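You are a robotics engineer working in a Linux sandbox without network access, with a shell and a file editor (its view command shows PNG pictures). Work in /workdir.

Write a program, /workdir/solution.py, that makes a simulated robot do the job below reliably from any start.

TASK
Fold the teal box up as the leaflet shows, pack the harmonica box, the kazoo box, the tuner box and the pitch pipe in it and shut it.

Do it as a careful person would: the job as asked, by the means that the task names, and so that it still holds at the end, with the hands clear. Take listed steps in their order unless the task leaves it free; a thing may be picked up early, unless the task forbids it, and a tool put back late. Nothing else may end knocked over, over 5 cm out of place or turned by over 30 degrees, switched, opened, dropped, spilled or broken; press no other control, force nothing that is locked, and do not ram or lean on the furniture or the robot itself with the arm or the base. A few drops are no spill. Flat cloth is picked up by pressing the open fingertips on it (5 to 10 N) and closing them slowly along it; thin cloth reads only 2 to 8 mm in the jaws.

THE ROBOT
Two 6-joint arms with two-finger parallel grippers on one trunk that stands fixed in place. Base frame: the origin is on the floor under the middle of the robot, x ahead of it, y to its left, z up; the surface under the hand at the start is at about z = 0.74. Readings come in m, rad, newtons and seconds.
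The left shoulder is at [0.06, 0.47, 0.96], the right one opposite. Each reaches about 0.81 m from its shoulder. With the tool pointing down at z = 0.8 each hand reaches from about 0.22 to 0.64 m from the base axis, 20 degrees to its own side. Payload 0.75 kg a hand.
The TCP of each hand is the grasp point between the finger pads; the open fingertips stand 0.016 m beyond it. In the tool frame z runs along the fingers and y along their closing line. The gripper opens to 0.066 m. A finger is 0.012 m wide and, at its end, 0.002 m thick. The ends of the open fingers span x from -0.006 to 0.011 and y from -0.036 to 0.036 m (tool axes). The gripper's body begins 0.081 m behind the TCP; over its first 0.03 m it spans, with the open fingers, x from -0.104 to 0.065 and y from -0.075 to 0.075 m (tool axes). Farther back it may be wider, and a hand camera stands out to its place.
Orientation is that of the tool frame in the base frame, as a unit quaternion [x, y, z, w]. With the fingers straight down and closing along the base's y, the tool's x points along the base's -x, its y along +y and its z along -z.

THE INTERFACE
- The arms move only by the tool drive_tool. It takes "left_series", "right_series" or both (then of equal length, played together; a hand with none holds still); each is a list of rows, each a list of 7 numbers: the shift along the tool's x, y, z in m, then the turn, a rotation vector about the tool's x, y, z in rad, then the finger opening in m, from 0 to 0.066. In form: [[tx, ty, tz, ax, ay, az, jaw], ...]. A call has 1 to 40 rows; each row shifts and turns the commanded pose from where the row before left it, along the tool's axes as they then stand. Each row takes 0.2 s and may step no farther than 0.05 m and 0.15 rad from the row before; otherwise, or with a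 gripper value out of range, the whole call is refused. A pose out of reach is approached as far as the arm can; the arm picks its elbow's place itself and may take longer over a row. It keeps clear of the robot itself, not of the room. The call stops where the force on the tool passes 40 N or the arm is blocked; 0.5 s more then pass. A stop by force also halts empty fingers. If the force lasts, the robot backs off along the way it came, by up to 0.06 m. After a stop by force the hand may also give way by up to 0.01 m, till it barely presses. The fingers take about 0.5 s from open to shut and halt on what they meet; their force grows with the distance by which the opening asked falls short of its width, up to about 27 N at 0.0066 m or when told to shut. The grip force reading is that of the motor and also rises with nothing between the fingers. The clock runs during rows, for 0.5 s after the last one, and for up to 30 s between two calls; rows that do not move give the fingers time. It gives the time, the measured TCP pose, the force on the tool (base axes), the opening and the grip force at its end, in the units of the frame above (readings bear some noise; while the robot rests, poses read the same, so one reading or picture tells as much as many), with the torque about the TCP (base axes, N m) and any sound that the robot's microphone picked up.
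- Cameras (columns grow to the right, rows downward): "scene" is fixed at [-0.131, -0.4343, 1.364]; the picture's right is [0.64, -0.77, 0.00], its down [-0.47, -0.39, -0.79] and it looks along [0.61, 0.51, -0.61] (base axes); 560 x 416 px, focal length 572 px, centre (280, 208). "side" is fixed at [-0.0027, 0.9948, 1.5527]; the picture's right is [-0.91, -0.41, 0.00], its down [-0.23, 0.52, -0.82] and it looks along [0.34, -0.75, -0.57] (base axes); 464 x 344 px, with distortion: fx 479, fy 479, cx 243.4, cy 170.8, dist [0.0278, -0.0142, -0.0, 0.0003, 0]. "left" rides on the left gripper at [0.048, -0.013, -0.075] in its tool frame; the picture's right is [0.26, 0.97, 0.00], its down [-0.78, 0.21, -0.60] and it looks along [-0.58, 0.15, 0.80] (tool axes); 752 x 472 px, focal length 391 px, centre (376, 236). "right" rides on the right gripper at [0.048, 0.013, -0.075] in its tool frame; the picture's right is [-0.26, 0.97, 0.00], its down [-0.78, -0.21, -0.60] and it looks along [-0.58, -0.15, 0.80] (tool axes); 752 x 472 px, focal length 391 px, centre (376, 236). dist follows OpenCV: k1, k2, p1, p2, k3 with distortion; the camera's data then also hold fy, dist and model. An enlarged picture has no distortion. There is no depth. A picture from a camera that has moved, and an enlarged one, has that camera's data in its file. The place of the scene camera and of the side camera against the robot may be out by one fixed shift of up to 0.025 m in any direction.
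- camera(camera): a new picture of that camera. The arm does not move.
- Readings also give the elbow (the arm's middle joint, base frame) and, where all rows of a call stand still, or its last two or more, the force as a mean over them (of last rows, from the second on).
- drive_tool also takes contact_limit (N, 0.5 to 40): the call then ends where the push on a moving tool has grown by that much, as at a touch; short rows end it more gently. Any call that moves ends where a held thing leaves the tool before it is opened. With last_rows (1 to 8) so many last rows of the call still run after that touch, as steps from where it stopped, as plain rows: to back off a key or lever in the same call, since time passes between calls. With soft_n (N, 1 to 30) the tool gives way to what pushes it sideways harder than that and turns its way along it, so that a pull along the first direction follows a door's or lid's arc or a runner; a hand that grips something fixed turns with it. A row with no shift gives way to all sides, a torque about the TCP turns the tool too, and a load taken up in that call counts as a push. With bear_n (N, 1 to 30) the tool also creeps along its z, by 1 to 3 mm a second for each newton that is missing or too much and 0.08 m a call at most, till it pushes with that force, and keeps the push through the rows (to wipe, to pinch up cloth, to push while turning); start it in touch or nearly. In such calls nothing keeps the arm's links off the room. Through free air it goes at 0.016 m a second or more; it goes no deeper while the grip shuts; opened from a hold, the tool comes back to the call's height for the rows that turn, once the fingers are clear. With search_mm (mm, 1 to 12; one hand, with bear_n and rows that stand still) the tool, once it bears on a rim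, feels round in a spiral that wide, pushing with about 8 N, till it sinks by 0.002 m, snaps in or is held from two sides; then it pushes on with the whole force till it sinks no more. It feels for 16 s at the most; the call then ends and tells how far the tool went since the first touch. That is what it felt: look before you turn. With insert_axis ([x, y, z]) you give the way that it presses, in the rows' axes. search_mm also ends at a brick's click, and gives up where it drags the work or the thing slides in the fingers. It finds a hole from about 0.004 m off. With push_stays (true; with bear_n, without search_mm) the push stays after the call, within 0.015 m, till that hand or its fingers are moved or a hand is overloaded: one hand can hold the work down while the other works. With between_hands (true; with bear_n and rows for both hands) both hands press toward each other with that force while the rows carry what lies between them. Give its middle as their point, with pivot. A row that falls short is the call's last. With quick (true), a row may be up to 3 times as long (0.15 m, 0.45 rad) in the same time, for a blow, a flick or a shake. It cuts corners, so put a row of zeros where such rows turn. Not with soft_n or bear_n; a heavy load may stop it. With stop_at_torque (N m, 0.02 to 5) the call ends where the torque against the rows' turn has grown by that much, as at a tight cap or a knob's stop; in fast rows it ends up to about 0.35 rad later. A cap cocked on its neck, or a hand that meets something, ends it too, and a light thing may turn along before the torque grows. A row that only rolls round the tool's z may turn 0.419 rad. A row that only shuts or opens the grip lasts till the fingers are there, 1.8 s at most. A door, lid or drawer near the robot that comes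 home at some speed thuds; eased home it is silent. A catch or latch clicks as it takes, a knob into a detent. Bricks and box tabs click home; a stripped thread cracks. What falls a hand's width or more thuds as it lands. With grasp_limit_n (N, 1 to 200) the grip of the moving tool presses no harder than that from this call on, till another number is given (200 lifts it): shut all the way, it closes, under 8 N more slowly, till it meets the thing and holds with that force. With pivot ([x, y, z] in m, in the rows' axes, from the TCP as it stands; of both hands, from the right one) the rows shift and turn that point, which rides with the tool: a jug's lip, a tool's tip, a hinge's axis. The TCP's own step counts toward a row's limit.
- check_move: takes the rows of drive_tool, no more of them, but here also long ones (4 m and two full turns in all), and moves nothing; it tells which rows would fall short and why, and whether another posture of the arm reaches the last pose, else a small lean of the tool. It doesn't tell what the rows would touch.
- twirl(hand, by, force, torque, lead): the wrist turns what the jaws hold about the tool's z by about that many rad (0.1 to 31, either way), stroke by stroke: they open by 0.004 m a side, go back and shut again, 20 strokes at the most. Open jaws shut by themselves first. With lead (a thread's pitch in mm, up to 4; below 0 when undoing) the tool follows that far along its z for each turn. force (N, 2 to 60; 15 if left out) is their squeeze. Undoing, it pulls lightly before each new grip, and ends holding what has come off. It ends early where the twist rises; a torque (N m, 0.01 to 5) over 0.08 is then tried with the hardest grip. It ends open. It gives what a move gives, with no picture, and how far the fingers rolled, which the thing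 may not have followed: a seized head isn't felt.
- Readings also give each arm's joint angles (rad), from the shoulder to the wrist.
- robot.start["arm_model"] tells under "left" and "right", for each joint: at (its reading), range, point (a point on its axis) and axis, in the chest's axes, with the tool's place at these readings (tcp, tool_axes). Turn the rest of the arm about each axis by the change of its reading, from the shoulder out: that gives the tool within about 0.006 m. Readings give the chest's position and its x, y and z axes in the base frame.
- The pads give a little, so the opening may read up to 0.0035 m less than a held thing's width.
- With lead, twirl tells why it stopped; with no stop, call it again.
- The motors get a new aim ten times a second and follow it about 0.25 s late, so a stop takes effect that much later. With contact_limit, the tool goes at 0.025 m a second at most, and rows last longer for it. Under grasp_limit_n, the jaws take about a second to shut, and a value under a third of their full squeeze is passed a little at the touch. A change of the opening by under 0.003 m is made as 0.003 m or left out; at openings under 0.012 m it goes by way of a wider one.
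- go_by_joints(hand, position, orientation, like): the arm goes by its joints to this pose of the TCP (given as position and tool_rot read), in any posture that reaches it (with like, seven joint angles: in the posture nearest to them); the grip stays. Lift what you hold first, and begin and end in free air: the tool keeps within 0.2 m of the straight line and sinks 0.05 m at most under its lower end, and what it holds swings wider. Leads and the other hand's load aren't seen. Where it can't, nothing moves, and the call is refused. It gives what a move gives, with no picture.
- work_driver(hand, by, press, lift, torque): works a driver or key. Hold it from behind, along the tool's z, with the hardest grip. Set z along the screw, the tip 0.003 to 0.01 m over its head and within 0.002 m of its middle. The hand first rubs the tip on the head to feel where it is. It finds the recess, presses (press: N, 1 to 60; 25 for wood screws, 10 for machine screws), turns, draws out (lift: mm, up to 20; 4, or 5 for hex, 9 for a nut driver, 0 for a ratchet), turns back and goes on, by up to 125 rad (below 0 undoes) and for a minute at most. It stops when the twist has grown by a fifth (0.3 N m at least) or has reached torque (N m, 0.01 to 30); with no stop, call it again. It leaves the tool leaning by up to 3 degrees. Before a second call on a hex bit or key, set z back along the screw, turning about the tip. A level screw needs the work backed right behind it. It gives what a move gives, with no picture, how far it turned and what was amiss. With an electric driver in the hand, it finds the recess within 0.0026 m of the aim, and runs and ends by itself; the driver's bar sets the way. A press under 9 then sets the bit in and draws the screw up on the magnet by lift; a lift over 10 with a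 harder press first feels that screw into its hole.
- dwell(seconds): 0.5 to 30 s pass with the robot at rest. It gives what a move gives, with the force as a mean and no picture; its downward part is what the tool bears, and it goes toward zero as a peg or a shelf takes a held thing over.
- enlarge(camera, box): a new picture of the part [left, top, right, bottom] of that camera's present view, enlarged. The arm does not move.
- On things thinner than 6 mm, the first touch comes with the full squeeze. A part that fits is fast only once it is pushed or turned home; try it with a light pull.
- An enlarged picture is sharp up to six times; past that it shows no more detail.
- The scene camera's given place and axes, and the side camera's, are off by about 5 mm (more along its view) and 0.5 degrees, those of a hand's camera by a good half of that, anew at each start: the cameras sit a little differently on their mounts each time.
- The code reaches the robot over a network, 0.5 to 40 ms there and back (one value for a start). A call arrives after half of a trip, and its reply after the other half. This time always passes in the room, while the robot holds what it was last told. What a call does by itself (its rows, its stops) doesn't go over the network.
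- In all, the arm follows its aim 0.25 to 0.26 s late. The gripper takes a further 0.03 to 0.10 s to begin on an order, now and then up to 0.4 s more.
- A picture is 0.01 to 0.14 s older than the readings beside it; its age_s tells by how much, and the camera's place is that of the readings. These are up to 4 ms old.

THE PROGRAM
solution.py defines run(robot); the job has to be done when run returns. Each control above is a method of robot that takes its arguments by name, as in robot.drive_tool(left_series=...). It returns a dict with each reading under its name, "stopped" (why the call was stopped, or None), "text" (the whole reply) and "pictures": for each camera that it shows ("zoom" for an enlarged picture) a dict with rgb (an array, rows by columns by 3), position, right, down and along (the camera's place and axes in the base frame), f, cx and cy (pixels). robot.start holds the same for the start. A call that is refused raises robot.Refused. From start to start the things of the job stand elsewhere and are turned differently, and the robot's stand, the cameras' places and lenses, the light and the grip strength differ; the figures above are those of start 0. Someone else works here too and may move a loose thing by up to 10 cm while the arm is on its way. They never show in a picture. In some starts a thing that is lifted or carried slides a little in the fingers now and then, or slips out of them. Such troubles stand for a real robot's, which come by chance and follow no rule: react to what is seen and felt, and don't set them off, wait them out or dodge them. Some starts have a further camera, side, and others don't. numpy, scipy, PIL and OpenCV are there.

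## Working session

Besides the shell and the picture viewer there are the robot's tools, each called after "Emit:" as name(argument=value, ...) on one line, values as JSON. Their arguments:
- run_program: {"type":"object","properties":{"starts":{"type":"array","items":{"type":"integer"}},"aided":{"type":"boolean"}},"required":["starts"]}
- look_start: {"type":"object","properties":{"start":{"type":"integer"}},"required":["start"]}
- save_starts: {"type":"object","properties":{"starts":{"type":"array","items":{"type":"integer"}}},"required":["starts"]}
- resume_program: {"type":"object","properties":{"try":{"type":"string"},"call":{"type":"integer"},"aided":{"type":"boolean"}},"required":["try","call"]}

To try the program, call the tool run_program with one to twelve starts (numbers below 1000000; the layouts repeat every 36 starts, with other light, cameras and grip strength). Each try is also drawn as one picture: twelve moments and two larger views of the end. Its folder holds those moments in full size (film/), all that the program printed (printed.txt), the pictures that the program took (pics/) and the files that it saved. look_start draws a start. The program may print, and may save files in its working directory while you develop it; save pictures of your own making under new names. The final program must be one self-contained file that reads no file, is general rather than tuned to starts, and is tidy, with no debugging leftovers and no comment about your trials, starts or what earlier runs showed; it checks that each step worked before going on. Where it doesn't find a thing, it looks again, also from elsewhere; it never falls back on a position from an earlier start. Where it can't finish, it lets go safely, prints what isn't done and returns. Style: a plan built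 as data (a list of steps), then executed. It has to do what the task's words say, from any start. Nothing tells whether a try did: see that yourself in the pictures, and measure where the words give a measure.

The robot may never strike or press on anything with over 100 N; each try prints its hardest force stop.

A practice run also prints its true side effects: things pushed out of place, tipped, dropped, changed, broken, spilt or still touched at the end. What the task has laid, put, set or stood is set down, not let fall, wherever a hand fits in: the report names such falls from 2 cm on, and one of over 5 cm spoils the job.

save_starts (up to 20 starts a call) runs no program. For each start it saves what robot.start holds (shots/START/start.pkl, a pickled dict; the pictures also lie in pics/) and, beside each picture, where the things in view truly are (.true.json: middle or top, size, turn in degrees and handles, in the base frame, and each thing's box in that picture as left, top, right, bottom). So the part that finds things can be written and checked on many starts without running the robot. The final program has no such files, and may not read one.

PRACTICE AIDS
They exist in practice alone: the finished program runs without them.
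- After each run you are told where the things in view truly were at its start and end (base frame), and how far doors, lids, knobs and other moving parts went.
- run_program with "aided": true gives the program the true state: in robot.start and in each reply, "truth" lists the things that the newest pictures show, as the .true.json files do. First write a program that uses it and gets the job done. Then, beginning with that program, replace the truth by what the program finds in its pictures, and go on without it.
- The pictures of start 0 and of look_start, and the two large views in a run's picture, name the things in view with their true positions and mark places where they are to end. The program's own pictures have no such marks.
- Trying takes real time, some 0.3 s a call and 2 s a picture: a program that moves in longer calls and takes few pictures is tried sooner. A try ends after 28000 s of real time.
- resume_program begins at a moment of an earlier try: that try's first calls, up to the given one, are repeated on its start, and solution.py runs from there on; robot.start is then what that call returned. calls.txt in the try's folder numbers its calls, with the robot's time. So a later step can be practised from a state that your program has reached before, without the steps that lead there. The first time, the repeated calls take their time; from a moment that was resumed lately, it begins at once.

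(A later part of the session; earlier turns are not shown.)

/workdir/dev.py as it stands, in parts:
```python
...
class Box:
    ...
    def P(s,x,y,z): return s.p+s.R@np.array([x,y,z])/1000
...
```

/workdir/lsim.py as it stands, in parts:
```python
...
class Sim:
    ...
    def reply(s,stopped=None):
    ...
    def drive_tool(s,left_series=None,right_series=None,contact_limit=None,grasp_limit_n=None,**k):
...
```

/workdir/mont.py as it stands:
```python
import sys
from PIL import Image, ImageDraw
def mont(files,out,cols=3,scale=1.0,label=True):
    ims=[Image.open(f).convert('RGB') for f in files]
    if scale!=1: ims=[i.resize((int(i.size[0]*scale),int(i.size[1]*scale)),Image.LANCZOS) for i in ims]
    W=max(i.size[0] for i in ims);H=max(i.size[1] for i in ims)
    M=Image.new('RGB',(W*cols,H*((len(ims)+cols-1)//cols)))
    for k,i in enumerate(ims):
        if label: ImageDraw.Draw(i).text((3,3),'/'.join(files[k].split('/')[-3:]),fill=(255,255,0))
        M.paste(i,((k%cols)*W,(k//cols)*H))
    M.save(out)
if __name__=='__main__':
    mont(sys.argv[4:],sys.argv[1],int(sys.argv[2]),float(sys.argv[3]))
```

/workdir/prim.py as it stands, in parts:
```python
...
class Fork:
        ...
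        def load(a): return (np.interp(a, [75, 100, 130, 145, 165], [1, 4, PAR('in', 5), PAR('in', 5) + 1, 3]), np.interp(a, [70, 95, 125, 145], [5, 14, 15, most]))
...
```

View /workdir/tmp/m.png

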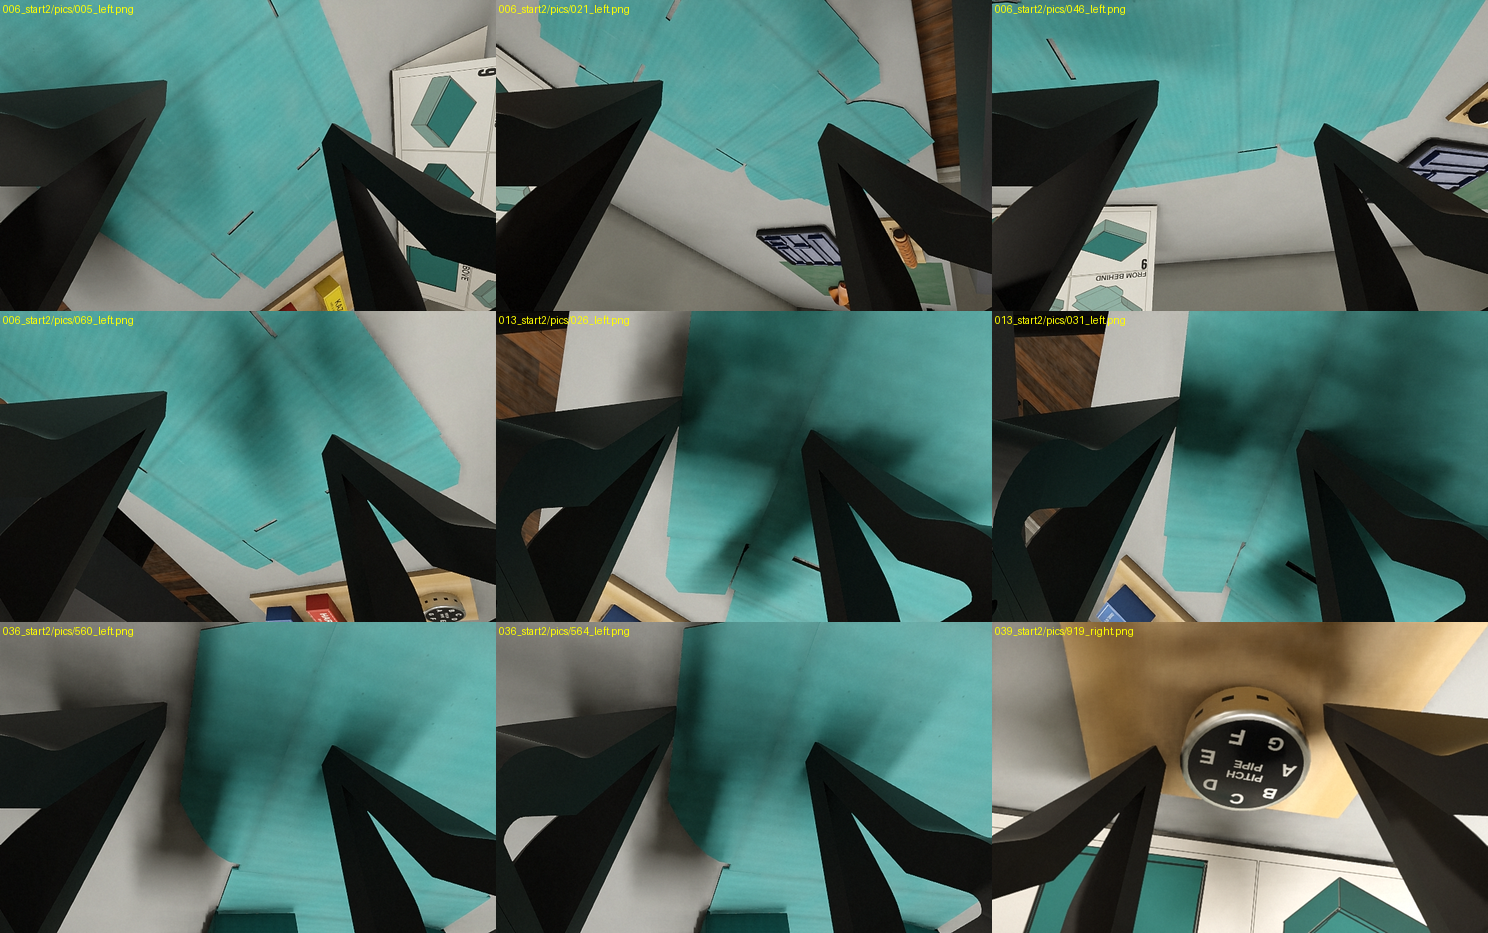

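```bash
cd /workdir && cat > solution.py <<'E'
import time
def run(robot):
    t=time.time()
    for k in range(4):
        robot.drive_tool(left_series=[[0,0,0.001*(-1)**k,0,0,0,0.066]]*40)
    print(round(t%1000,1),round(time.time()%1000,1),robot.start['chest position'],robot.start['chest axes'][0])
E
```

```text
(no output)
```

Emit:
run_program(starts=[0,1,3,4], aided=true)

```text
start 0: the program ran to its end; ended at 34 s after 4 calls; force stops 0; side effects: none; picture: runs/044_start0/film.png
truly, at the start (base frame, m): teal box middle [0.39, 0.088, 0.741], turned -11.0 degrees; harmonica box middle [0.386, -0.174, 0.759], turned -87.0 degrees; teal box inside top [0.391, 0.09, 0.743], turned -11.0 degrees; kazoo box middle [0.459, -0.167, 0.759], turned -84.0 degrees; tuner box middle [0.311, -0.18, 0.759], turned -90.0 degrees; pitch pipe middle [0.535, -0.16, 0.757], turned -85.0 degrees; goods board middle [0.426, -0.17, 0.744], turned -85.0 degrees; teal box left side middle [0.272, 0.111, 0.741], turned to 0.0 degrees (shut 90.0, open 0.0); teal box front wall middle [0.371, -0.011, 0.741], turned to -0.0 degrees (shut 90.0, open 0.0); teal box back wall middle [0.409, 0.187, 0.741], turned to -0.0 degrees (shut 90.0, open 0.0); teal box left front ear middle [0.253, 0.01, 0.741], turned to -0.0 degrees (shut 90.0, open 0.0); teal box left back ear middle [0.291, 0.209, 0.741], turned to 0.0 degrees (shut 90.0, open 0.0); teal box wall top middle [0.366, -0.038, 0.741], turned to -0.0 degrees (shut 90.0, open 0.0); teal box inner wall middle [0.361, -0.064, 0.741], turned to 0.0 degrees (shut 90.0, open 0.0); teal box right side middle [0.509, 0.065, 0.741], turned to 0.0 degrees (shut 90.0, open 0.0); teal box right front ear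 middle [0.489, -0.035, 0.741], turned to -0.0 degrees (shut 90.0, open 0.0)
truly, at the end (base frame, m): teal box middle [0.39, 0.088, 0.741], turned -11.0 degrees; harmonica box middle [0.386, -0.174, 0.759], turned -87.0 degrees; teal box inside top [0.391, 0.09, 0.743], turned -11.0 degrees; kazoo box middle [0.459, -0.167, 0.759], turned -84.0 degrees; tuner box middle [0.311, -0.18, 0.759], turned -90.0 degrees; pitch pipe middle [0.535, -0.16, 0.757], turned -85.0 degrees; goods board middle [0.426, -0.17, 0.744], turned -85.0 degrees; teal box left side middle [0.272, 0.111, 0.741], turned to 0.0 degrees (shut 90.0, open 0.0); teal box front wall middle [0.371, -0.011, 0.741], turned to -0.0 degrees (shut 90.0, open 0.0); teal box back wall middle [0.409, 0.187, 0.741], turned to -0.0 degrees (shut 90.0, open 0.0); teal box left front ear middle [0.253, 0.01, 0.741], turned to -0.0 degrees (shut 90.0, open 0.0); teal box left back ear middle [0.291, 0.209, 0.741], turned to 0.0 degrees (shut 90.0, open 0.0); teal box wall top middle [0.366, -0.038, 0.741], turned to -0.0 degrees (shut 90.0, open 0.0); teal box inner wall middle [0.361, -0.064, 0.741], turned to 0.0 degrees (shut 90.0, open 0.0); teal box right side middle [0.509, 0.065, 0.741], turned to 0.0 degrees (shut 90.0, open 0.0); teal box right front ear middle [0.489, -0.035, 0.741], turned to -0.0 degrees (shut 90.0, open 0.0)
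truly, parts that move: teal box left side turns from 90 (shut) to 0 (open) degrees: 0 at the start, 0 to 0 on the way, 0 at the end; teal box front wall turns from 90 (shut) to 0 (open) degrees: -0 at the start, -0 to -0 on the way, -0 at the end; teal box back wall turns from 90 (shut) to 0 (open) degrees: -0 at the start, -0 to -0 on the way, -0 at the end; teal box left front ear turns from 90 (shut) to 0 (open) degrees: -0 at the start, -0 to -0 on the way, -0 at the end; teal box left back ear turns from 90 (shut) to 0 (open) degrees: 0 at the start, 0 to 0 on the way, 0 at the end; teal box wall top turns from 90 (shut) to 0 (open) degrees: -0 at the start, -0 to -0 on the way, -0 at the end; teal box inner wall turns from 90 (shut) to 0 (open) degrees: 0 at the start, 0 to 0 on the way, 0 at the end; teal box right side turns from 90 (shut) to 0 (open) degrees: 0 at the start, 0 to 0 on the way, 0 at the end
857.9 894.1 [-0.0, -0.0002, 0.96] [1.0, -0.0004, 0.0]

start 1: the program ran to its end; ended at 34 s after 4 calls; force stops 0; side effects: none; picture: runs/044_start1/film.png
truly, at the start (base frame, m): teal box middle [0.447, 0.097, 0.741], turned 31.0 degrees; harmonica box middle [0.436, -0.191, 0.759], turned -112.0 degrees; teal box inside top [0.446, 0.098, 0.743], turned 31.0 degrees; kazoo box middle [0.504, -0.216, 0.759], turned -109.0 degrees; tuner box middle [0.365, -0.165, 0.759], turned -115.0 degrees; pitch pipe middle [0.577, -0.243, 0.757], turned -110.0 degrees; teal box left side middle [0.343, 0.035, 0.741], turned to 0.0 degrees (shut 90.0, open 0.0); teal box left back ear middle [0.293, 0.122, 0.741], turned to 0.0 degrees (shut 90.0, open 0.0); goods board middle [0.473, -0.205, 0.744], turned -110.0 degrees; teal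 box left front ear middle [0.395, -0.053, 0.741], turned to -0.0 degrees (shut 90.0, open 0.0); teal box left lid wing middle [0.251, 0.212, 0.741], turned to 0.0 degrees (shut 90.0, open 0.0); teal box back wall middle [0.396, 0.184, 0.741], turned to -0.0 degrees (shut 90.0, open 0.0); teal box front wall middle [0.498, 0.01, 0.741], turned to -0.0 degrees (shut 90.0, open 0.0); teal box lid middle [0.348, 0.266, 0.741], turned to -0.0 degrees (shut 90.0, open 0.0); teal box wall top middle [0.512, -0.014, 0.741], turned to -0.0 degrees (shut 90.0, open 0.0); teal box inner wall middle [0.526, -0.037, 0.741], turned to -0.0 degrees (shut 90.0, open 0.0)
truly, at the end (base frame, m): teal box middle [0.447, 0.097, 0.741], turned 31.0 degrees; harmonica box middle [0.436, -0.191, 0.759], turned -112.0 degrees; teal box inside top [0.446, 0.098, 0.743], turned 31.0 degrees; kazoo box middle [0.504, -0.216, 0.759], turned -109.0 degrees; tuner box middle [0.365, -0.165, 0.759], turned -115.0 degrees; pitch pipe middle [0.577, -0.243, 0.757], turned -110.0 degrees; teal box left side middle [0.343, 0.035, 0.741], turned to 0.0 degrees (shut 90.0, open 0.0); teal box left back ear middle [0.293, 0.122, 0.741], turned to 0.0 degrees (shut 90.0, open 0.0); goods board middle [0.473, -0.205, 0.744], turned -110.0 degrees; teal box left front ear middle [0.395, -0.053, 0.741], turned to -0.0 degrees (shut 90.0, open 0.0); teal box left lid wing middle [0.251, 0.212, 0.741], turned to 0.0 degrees (shut 90.0, open 0.0); teal box back wall middle [0.396, 0.184, 0.741], turned to -0.0 degrees (shut 90.0, open 0.0); teal box front wall middle [0.498, 0.01, 0.741], turned to -0.0 degrees (shut 90.0, open 0.0); teal box lid middle [0.348, 0.266, 0.741], turned to -0.0 degrees (shut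 90.0, open 0.0); teal box wall top middle [0.512, -0.014, 0.741], turned to -0.0 degrees (shut 90.0, open 0.0); teal box inner wall middle [0.526, -0.037, 0.741], turned to -0.0 degrees (shut 90.0, open 0.0)
truly, parts that move: teal box left side turns from 90 (shut) to 0 (open) degrees: 0 at the start, 0 to 0 on the way, 0 at the end; teal box left back ear turns from 90 (shut) to 0 (open) degrees: 0 at the start, 0 to 0 on the way, 0 at the end; teal box left front ear turns from 90 (shut) to 0 (open) degrees: -0 at the start, -0 to -0 on the way, -0 at the end; teal box left lid wing turns from 90 (shut) to 0 (open) degrees: 0 at the start, 0 to 0 on the way, 0 at the end; teal box back wall turns from 90 (shut) to 0 (open) degrees: -0 at the start, -0 to -0 on the way, -0 at the end; teal box front wall turns from 90 (shut) to 0 (open) degrees: -0 at the start, -0 to -0 on the way, -0 at the end; teal box lid turns from 90 (shut) to 0 (open) degrees: -0 at the start, -0 to -0 on the way, -0 at the end; teal box wall top turns from 90 (shut) to 0 (open) degrees: -0 at the start, -0 to -0 on the way, -0 at the end
859.5 895.3 [-0.0, 0.0001, 0.96] [1.0, -0.0004, 0.0]

start 3: the program ran to its end; ended at 34 s after 4 calls; force stops 0; side effects: none; picture: runs/044_start3/film.png
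truly, at the start (base frame, m): teal box middle [0.475, 0.16, 0.741], turned -37.0 degrees; harmonica box middle [0.507, -0.142, 0.759], turned -87.0 degrees; teal box inside top [0.476, 0.161, 0.743], turned -37.0 degrees; kazoo box middle [0.58, -0.136, 0.759], turned -84.0 degrees; tuner box middle [0.432, -0.149, 0.759], turned -90.0 degrees; pitch pipe middle [0.656, -0.129, 0.757], turned -85.0 degrees; teal box left front ear middle [0.317, 0.152, 0.741], turned to -0.0 degrees (shut 90.0, open 0.0); teal box wall top middle [0.397, 0.058, 0.741], turned to -0.0 degrees (shut 90.0, open 0.0); teal box front wall middle [0.413, 0.08, 0.741], turned to -0.0 degrees (shut 90.0, open 0.0); teal box inner wall middle [0.38, 0.037, 0.741], turned to -0.0 degrees (shut 90.0, open 0.0); teal box left side middle [0.379, 0.233, 0.741], turned to 0.0 degrees (shut 90.0, open 0.0); teal box left back ear middle [0.44, 0.312, 0.741], turned to 0.0 degrees (shut 90.0, open 0.0); teal box right front ear middle [0.508, 0.005, 0.741], turned to -0.0 degrees (shut 90.0, open 0.0); teal box back wall middle [0.536, 0.239, 0.741], turned to -0.0 degrees (shut 90.0, open 0.0); goods board middle [0.547, -0.139, 0.744], turned -85.0 degrees; teal box right side middle [0.57, 0.086, 0.741], turned to 0.0 degrees (shut 90.0, open 0.0)
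truly, at the end (base frame, m): teal box middle [0.475, 0.16, 0.741], turned -37.0 degrees; harmonica box middle [0.507, -0.142, 0.759], turned -87.0 degrees; teal box inside top [0.476, 0.161, 0.743], turned -37.0 degrees; kazoo box middle [0.58, -0.136, 0.759], turned -84.0 degrees; tuner box middle [0.432, -0.149, 0.759], turned -90.0 degrees; pitch pipe middle [0.656, -0.129, 0.757], turned -85.0 degrees; teal box left front ear middle [0.317, 0.152, 0.741], turned to -0.0 degrees (shut 90.0, open 0.0); teal box wall top middle [0.397, 0.058, 0.741], turned to -0.0 degrees (shut 90.0, open 0.0); teal box front wall middle [0.413, 0.08, 0.741], turned to -0.0 degrees (shut 90.0, open 0.0); teal box inner wall middle [0.38, 0.037, 0.741], turned to -0.0 degrees (shut 90.0, open 0.0); teal box left side middle [0.379, 0.233, 0.741], turned to 0.0 degrees (shut 90.0, open 0.0); teal box left back ear middle [0.44, 0.312, 0.741], turned to 0.0 degrees (shut 90.0, open 0.0); teal box right front ear middle [0.508, 0.005, 0.741], turned to -0.0 degrees (shut 90.0, open 0.0); teal box back wall middle [0.536, 0.239, 0.741], turned to -0.0 degrees (shut 90.0, open 0.0); teal box right side middle [0.57, 0.086, 0.741], turned to 0.0 degrees (shut 90.0, open 0.0); goods board middle [0.547, -0.139, 0.744], turned -85.0 degrees
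truly, parts that move: teal box left front ear turns from 90 (shut) to 0 (open) degrees: -0 at the start, -0 to -0 on the way, -0 at the end; teal box wall top turns from 90 (shut) to 0 (open) degrees: -0 at the start, -0 to -0 on the way, -0 at the end; teal box front wall turns from 90 (shut) to 0 (open) degrees: -0 at the start, -0 to -0 on the way, -0 at the end; teal box inner wall turns from 90 (shut) to 0 (open) degrees: -0 at the start, -0 to -0 on the way, -0 at the end; teal box left side turns from 90 (shut) to 0 (open) degrees: 0 at the start, 0 to 0 on the way, 0 at the end; teal box left back ear turns from 90 (shut) to 0 (open) degrees: 0 at the start, 0 to 0 on the way, 0 at the end; teal box right front ear turns from 90 (shut) to 0 (open) degrees: -0 at the start, -0 to -0 on the way, -0 at the end; teal box back wall turns from 90 (shut) to 0 (open) degrees: -0 at the start, -0 to -0 on the way, -0 at the end
858.4 895.6 [0.0, 0.0, 0.9599] [1.0, 0.0, 0.0]

start 4: the program ran to its end; ended at 34 s after 4 calls; force stops 0; side effects: none; picture: runs/044_start4/film.png
truly, at the start (base frame, m): teal box middle [0.423, 0.163, 0.741], turned 20.0 degrees; harmonica box middle [0.446, -0.137, 0.759], turned -105.0 degrees; teal box inside top [0.423, 0.164, 0.743], turned 20.0 degrees; kazoo box middle [0.517, -0.154, 0.759], turned -102.0 degrees; tuner box middle [0.373, -0.119, 0.759], turned -108.0 degrees; pitch pipe middle [0.592, -0.172, 0.757], turned -104.0 degrees; teal box left side middle [0.31, 0.122, 0.741], turned to 0.0 degrees (shut 90.0, open 0.0); teal box left front ear middle [0.345, 0.025, 0.741], turned to -0.0 degrees (shut 90.0, open 0.0); goods board middle [0.485, -0.146, 0.744], turned -104.0 degrees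; teal box left back ear middle [0.276, 0.216, 0.741], turned to 0.0 degrees (shut 90.0, open 0.0); teal box front wall middle [0.458, 0.068, 0.741], turned to -0.0 degrees (shut 90.0, open 0.0); teal box wall top middle [0.467, 0.042, 0.741], turned to -0.0 degrees (shut 90.0, open 0.0); teal box inner wall middle [0.476, 0.017, 0.741], turned to 0.0 degrees (shut 90.0, open 0.0); teal box back wall middle [0.389, 0.257, 0.741], turned to -0.0 degrees (shut 90.0, open 0.0); teal box left lid wing middle [0.252, 0.313, 0.741], turned to 0.0 degrees (shut 90.0, open 0.0); teal box right side middle [0.537, 0.204, 0.741], turned to 0.0 degrees (shut 90.0, open 0.0)
truly, at the end (base frame, m): teal box middle [0.423, 0.163, 0.741], turned 20.0 degrees; harmonica box middle [0.446, -0.137, 0.759], turned -105.0 degrees; teal box inside top [0.423, 0.164, 0.743], turned 20.0 degrees; kazoo box middle [0.517, -0.154, 0.759], turned -102.0 degrees; tuner box middle [0.373, -0.119, 0.759], turned -108.0 degrees; pitch pipe middle [0.592, -0.172, 0.757], turned -104.0 degrees; teal box left side middle [0.31, 0.122, 0.741], turned to 0.0 degrees (shut 90.0, open 0.0); teal box left front ear middle [0.345, 0.025, 0.741], turned to -0.0 degrees (shut 90.0, open 0.0); goods board middle [0.485, -0.146, 0.744], turned -104.0 degrees; teal box left back ear middle [0.276, 0.216, 0.741], turned to 0.0 degrees (shut 90.0, open 0.0); teal box front wall middle [0.458, 0.068, 0.741], turned to -0.0 degrees (shut 90.0, open 0.0); teal box wall top middle [0.467, 0.042, 0.741], turned to -0.0 degrees (shut 90.0, open 0.0); teal box inner wall middle [0.476, 0.017, 0.741], turned to 0.0 degrees (shut 90.0, open 0.0); teal box back wall middle [0.389, 0.257, 0.741], turned to -0.0 degrees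 (shut 90.0, open 0.0); teal box left lid wing middle [0.252, 0.313, 0.741], turned to 0.0 degrees (shut 90.0, open 0.0); teal box right side middle [0.537, 0.204, 0.741], turned to 0.0 degrees (shut 90.0, open 0.0)
truly, parts that move: teal box left side turns from 90 (shut) to 0 (open) degrees: 0 at the start, 0 to 0 on the way, 0 at the end; teal box left front ear turns from 90 (shut) to 0 (open) degrees: -0 at the start, -0 to -0 on the way, -0 at the end; teal box left back ear turns from 90 (shut) to 0 (open) degrees: 0 at the start, 0 to 0 on the way, 0 at the end; teal box front wall turns from 90 (shut) to 0 (open) degrees: -0 at the start, -0 to -0 on the way, -0 at the end; teal box wall top turns from 90 (shut) to 0 (open) degrees: -0 at the start, -0 to -0 on the way, -0 at the end; teal box inner wall turns from 90 (shut) to 0 (open) degrees: 0 at the start, 0 to 0 on the way, 0 at the end; teal box back wall turns from 90 (shut) to 0 (open) degrees: -0 at the start, -0 to -0 on the way, -0 at the end; teal box left lid wing turns from 90 (shut) to 0 (open) degrees: 0 at the start, 0 to 0 on the way, 0 at the end
855.8 893.0 [0.0001, -0.0, 0.96] [1.0, -0.0004, 0.0]
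```

```bash
cd /workdir; ls -la --time-style=full-iso runs/04[4-7]*/ | grep "film.png\|solution.py\|printed"
```

```text
-rw-r--r--  1 agent agent 1054670 1970-01-01 00:00:00.000000000 +0000 film.png
-rw-r--r--  1 agent agent      54 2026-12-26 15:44:54.105394161 +0000 printed.txt
-rw-r--r--  1 agent agent     256 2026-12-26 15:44:17.074093957 +0000 solution.py
-rw-r--r--  1 agent agent 1042782 1970-01-01 00:00:00.000000000 +0000 film.png
-rw-r--r--  1 agent agent      53 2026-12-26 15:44:55.278484466 +0000 printed.txt
-rw-r--r--  1 agent agent     256 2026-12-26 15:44:18.712852717 +0000 solution.py
-rw-r--r--  1 agent agent 1021109 1970-01-01 00:00:00.000000000 +0000 film.png
-rw-r--r--  1 agent agent      47 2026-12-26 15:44:55.575688510 +0000 printed.txt
-rw-r--r--  1 agent agent     256 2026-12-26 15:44:17.724789300 +0000 solution.py
-rw-r--r--  1 agent agent 1000344 1970-01-01 00:00:00.000000000 +0000 film.png
-rw-r--r--  1 agent agent      53 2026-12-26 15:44:53.037492391 +0000 printed.txt
-rw-r--r--  1 agent agent     256 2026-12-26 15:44:14.934838499 +0000 solution.py
```

```bash
cd /workdir
python3 mont.py tmp/m.png 5 0.4 shots/{0..19}/pics/000_right.png; python3 - <<'E'
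import pickle
for s in range(20):
    st=pickle.load(open(f'/workdir/shots/{s}/start.pkl','rb')); P=st['pictures']
    print(s,{k:(v['rgb'].shape[1],round(v['f'])) for k,v in P.items()},[round(x,2) for x in P['scene']['position']],[round(x,2) for x in st['left_position']],[round(x,2) for x in st['right_position']], [k for k in P['scene'] if k not in('rgb','position','right','down','along','f','cx','cy','age_s')], [k for k in P['left'] if k not in('rgb','position','right','down','along','f','cx','cy','age_s')])
E
```

```text
0 {'scene': (560, 572), 'right': (752, 391), 'left': (752, 391), 'side': (464, 479)} [np.float64(-0.13), np.float64(-0.43), np.float64(1.36)] [0.34, 0.1, 1.03] [0.4, -0.28, 1.02] [] []
1 {'scene': (560, 397), 'right': (752, 391), 'left': (752, 391), 'side': (464, 401)} [np.float64(0.13), np.float64(0.64), np.float64(1.41)] [0.28, 0.05, 1.04] [0.36, -0.27, 1.03] [] []
2 {'scene': (560, 435), 'right': (752, 391), 'left': (752, 391), 'side': (464, 479)} [np.float64(0.3), np.float64(0.72), np.float64(1.49)] [0.28, 0.06, 1.07] [0.35, -0.22, 1.03] [] []
3 {'scene': (560, 546), 'right': (752, 391), 'left': (752, 391), 'side': (464, 459)} [np.float64(0.09), np.float64(0.73), np.float64(1.41)] [0.33, 0.13, 1.03] [0.31, -0.16, 1.04] [] []
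4 {'scene': (560, 541), 'right': (752, 391), 'left': (752, 391), 'side': (464, 445)} [np.float64(0.07), np.float64(0.82), np.float64(1.79)] [0.28, 0.06, 1.06] [0.36, -0.22, 1.06] [] []
5 {'scene': (560, 572), 'right': (752, 391), 'left': (752, 391), 'side': (464, 479)} [np.float64(0.01), np.float64(1.17), np.float64(1.5)] [0.33, 0.12, 1.01] [0.33, -0.12, 1.05] [] []
6 {'scene': (560, 449), 'right': (752, 391), 'left': (752, 391), 'side': (464, 479)} [np.float64(0.03), np.float64(0.76), np.float64(1.34)] [0.32, 0.16, 1.06] [0.33, -0.13, 1.04] [] []
7 {'scene': (560, 572), 'right': (752, 391), 'left': (752, 391), 'side': (464, 479)} [np.float64(0.1), np.float64(-0.48), np.float64(1.56)] [0.33, 0.13, 1.01] [0.45, -0.32, 0.98] [] []
8 {'scene': (560, 463), 'right': (752, 391), 'left': (752, 391), 'side': (464, 479)} [np.float64(0.12), np.float64(-0.37), np.float64(1.67)] [0.4, 0.13, 0.97] [0.41, -0.26, 1.0] [] []
9 {'scene': (560, 425), 'right': (752, 391), 'left': (752, 391), 'side': (464, 479)} [np.float64(0.46), np.float64(0.71), np.float64(1.44)] [0.34, 0.09, 1.04] [0.44, -0.29, 1.0] [] []
10 {'scene': (560, 493), 'right': (752, 391), 'left': (752, 391), 'side': (464, 479)} [np.float64(0.27), np.float64(0.7), np.float64(1.53)] [0.34, 0.09, 1.02] [0.39, -0.26, 1.05] [] []
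11 {'scene': (560, 520), 'right': (752, 391), 'left': (752, 391), 'side': (464, 403)} [np.float64(0.07), np.float64(0.83), np.float64(1.41)] [0.39, 0.16, 0.97] [0.34, -0.09, 1.01] [] []
12 {'scene': (560, 572), 'right': (752, 391), 'left': (752, 391), 'side': (464, 329)} [np.float64(-0.09), np.float64(-0.59), np.float64(1.79)] [0.31, 0.16, 1.05] [0.28, -0.07, 1.06] [] []
13 {'scene': (560, 496), 'right': (752, 391), 'left': (752, 391), 'side': (464, 479)} [np.float64(-0.02), np.float64(0.83), np.float64(1.38)] [0.31, 0.16, 1.07] [0.34, -0.1, 1.01] [] []
14 {'scene': (560, 566), 'right': (752, 391), 'left': (752, 391), 'side': (464, 479)} [np.float64(0.15), np.float64(0.89), np.float64(1.36)] [0.27, 0.1, 1.06] [0.33, -0.12, 0.98] [] []
15 {'scene': (560, 487), 'right': (752, 391), 'left': (752, 391), 'side': (464, 479)} [np.float64(0.15), np.float64(-0.37), np.float64(1.54)] [0.35, 0.07, 1.01] [0.4, -0.24, 0.99] [] []
16 {'scene': (560, 572), 'right': (752, 391), 'left': (752, 391), 'side': (464, 479)} [np.float64(0.26), np.float64(-0.85), np.float64(1.52)] [0.33, 0.13, 1.04] [0.34, -0.08, 1.0] [] []
17 {'scene': (560, 387), 'right': (752, 391), 'left': (752, 391), 'side': (464, 479)} [np.float64(0.23), np.float64(0.83), np.float64(1.46)] [0.45, 0.32, 1.01] [0.34, -0.09, 1.0] [] []
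18 {'scene': (560, 521), 'right': (752, 391), 'left': (752, 391), 'side': (464, 479)} [np.float64(0.74), np.float64(-0.34), np.float64(1.45)] [0.38, 0.18, 1.01] [0.33, -0.11, 1.04] [] []
19 {'scene': (560, 479), 'right': (752, 391), 'left': (752, 391), 'side': (464, 356)} [np.float64(0.64), np.float64(-0.27), np.float64(1.55)] [0.4, 0.2, 1.0] [0.33, -0.11, 0.98] [] []
```

View /workdir/tmp/m.png

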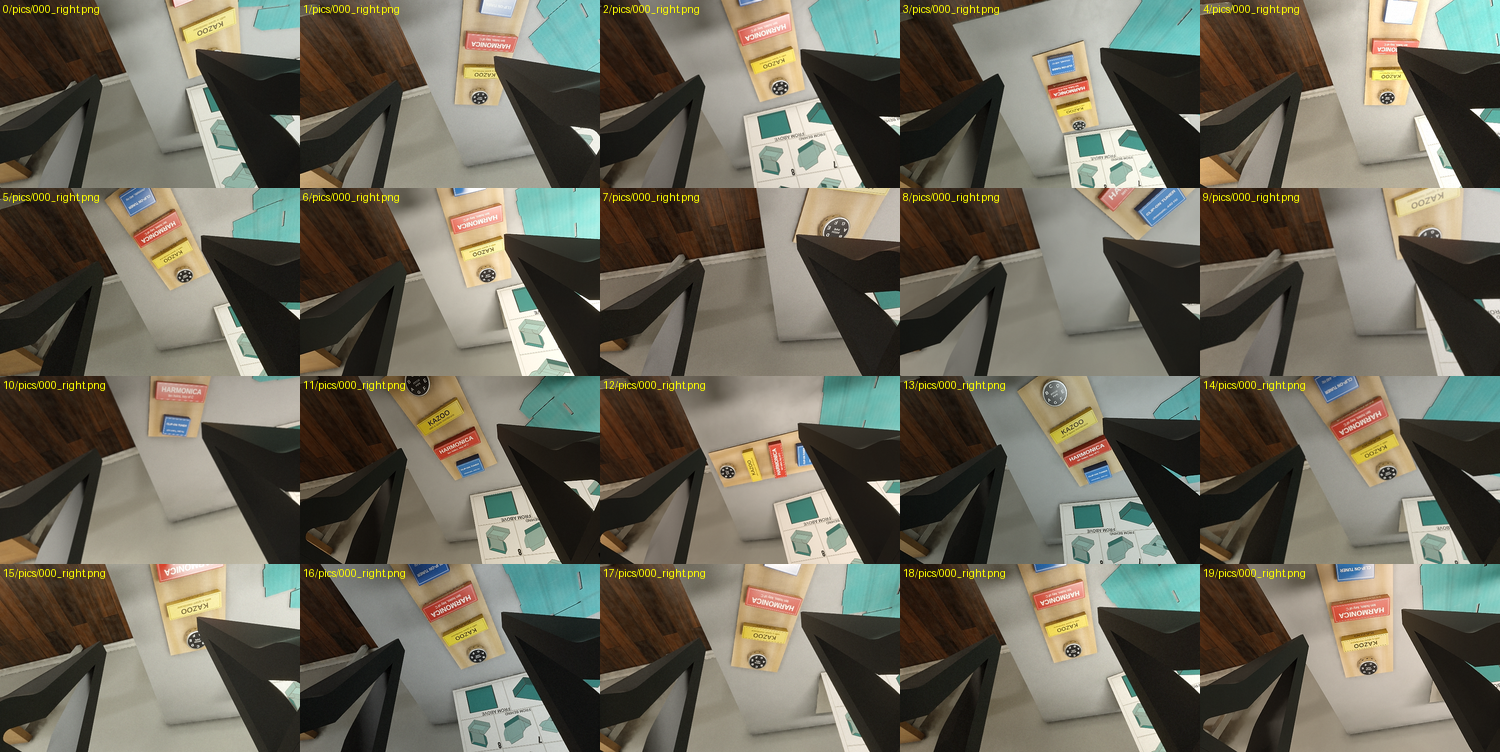

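```bash
cd /workdir && ls
```

```text
an1.py
an2.py
an3.py
an4.py
an5.py
core.py
dev.py
eartab.py
exp.py
exp_side.py
fake.py
last.sh
lay.py
lg.sh
lib0.py
lsim.py
mk.sh
mont.py
old_prim_sweep.py
outl.py
pics
prim.py
prim_043.py
reach.py
rect.py
runs
shots
solution.py
start0
tmp
top.py
vis0.py
```

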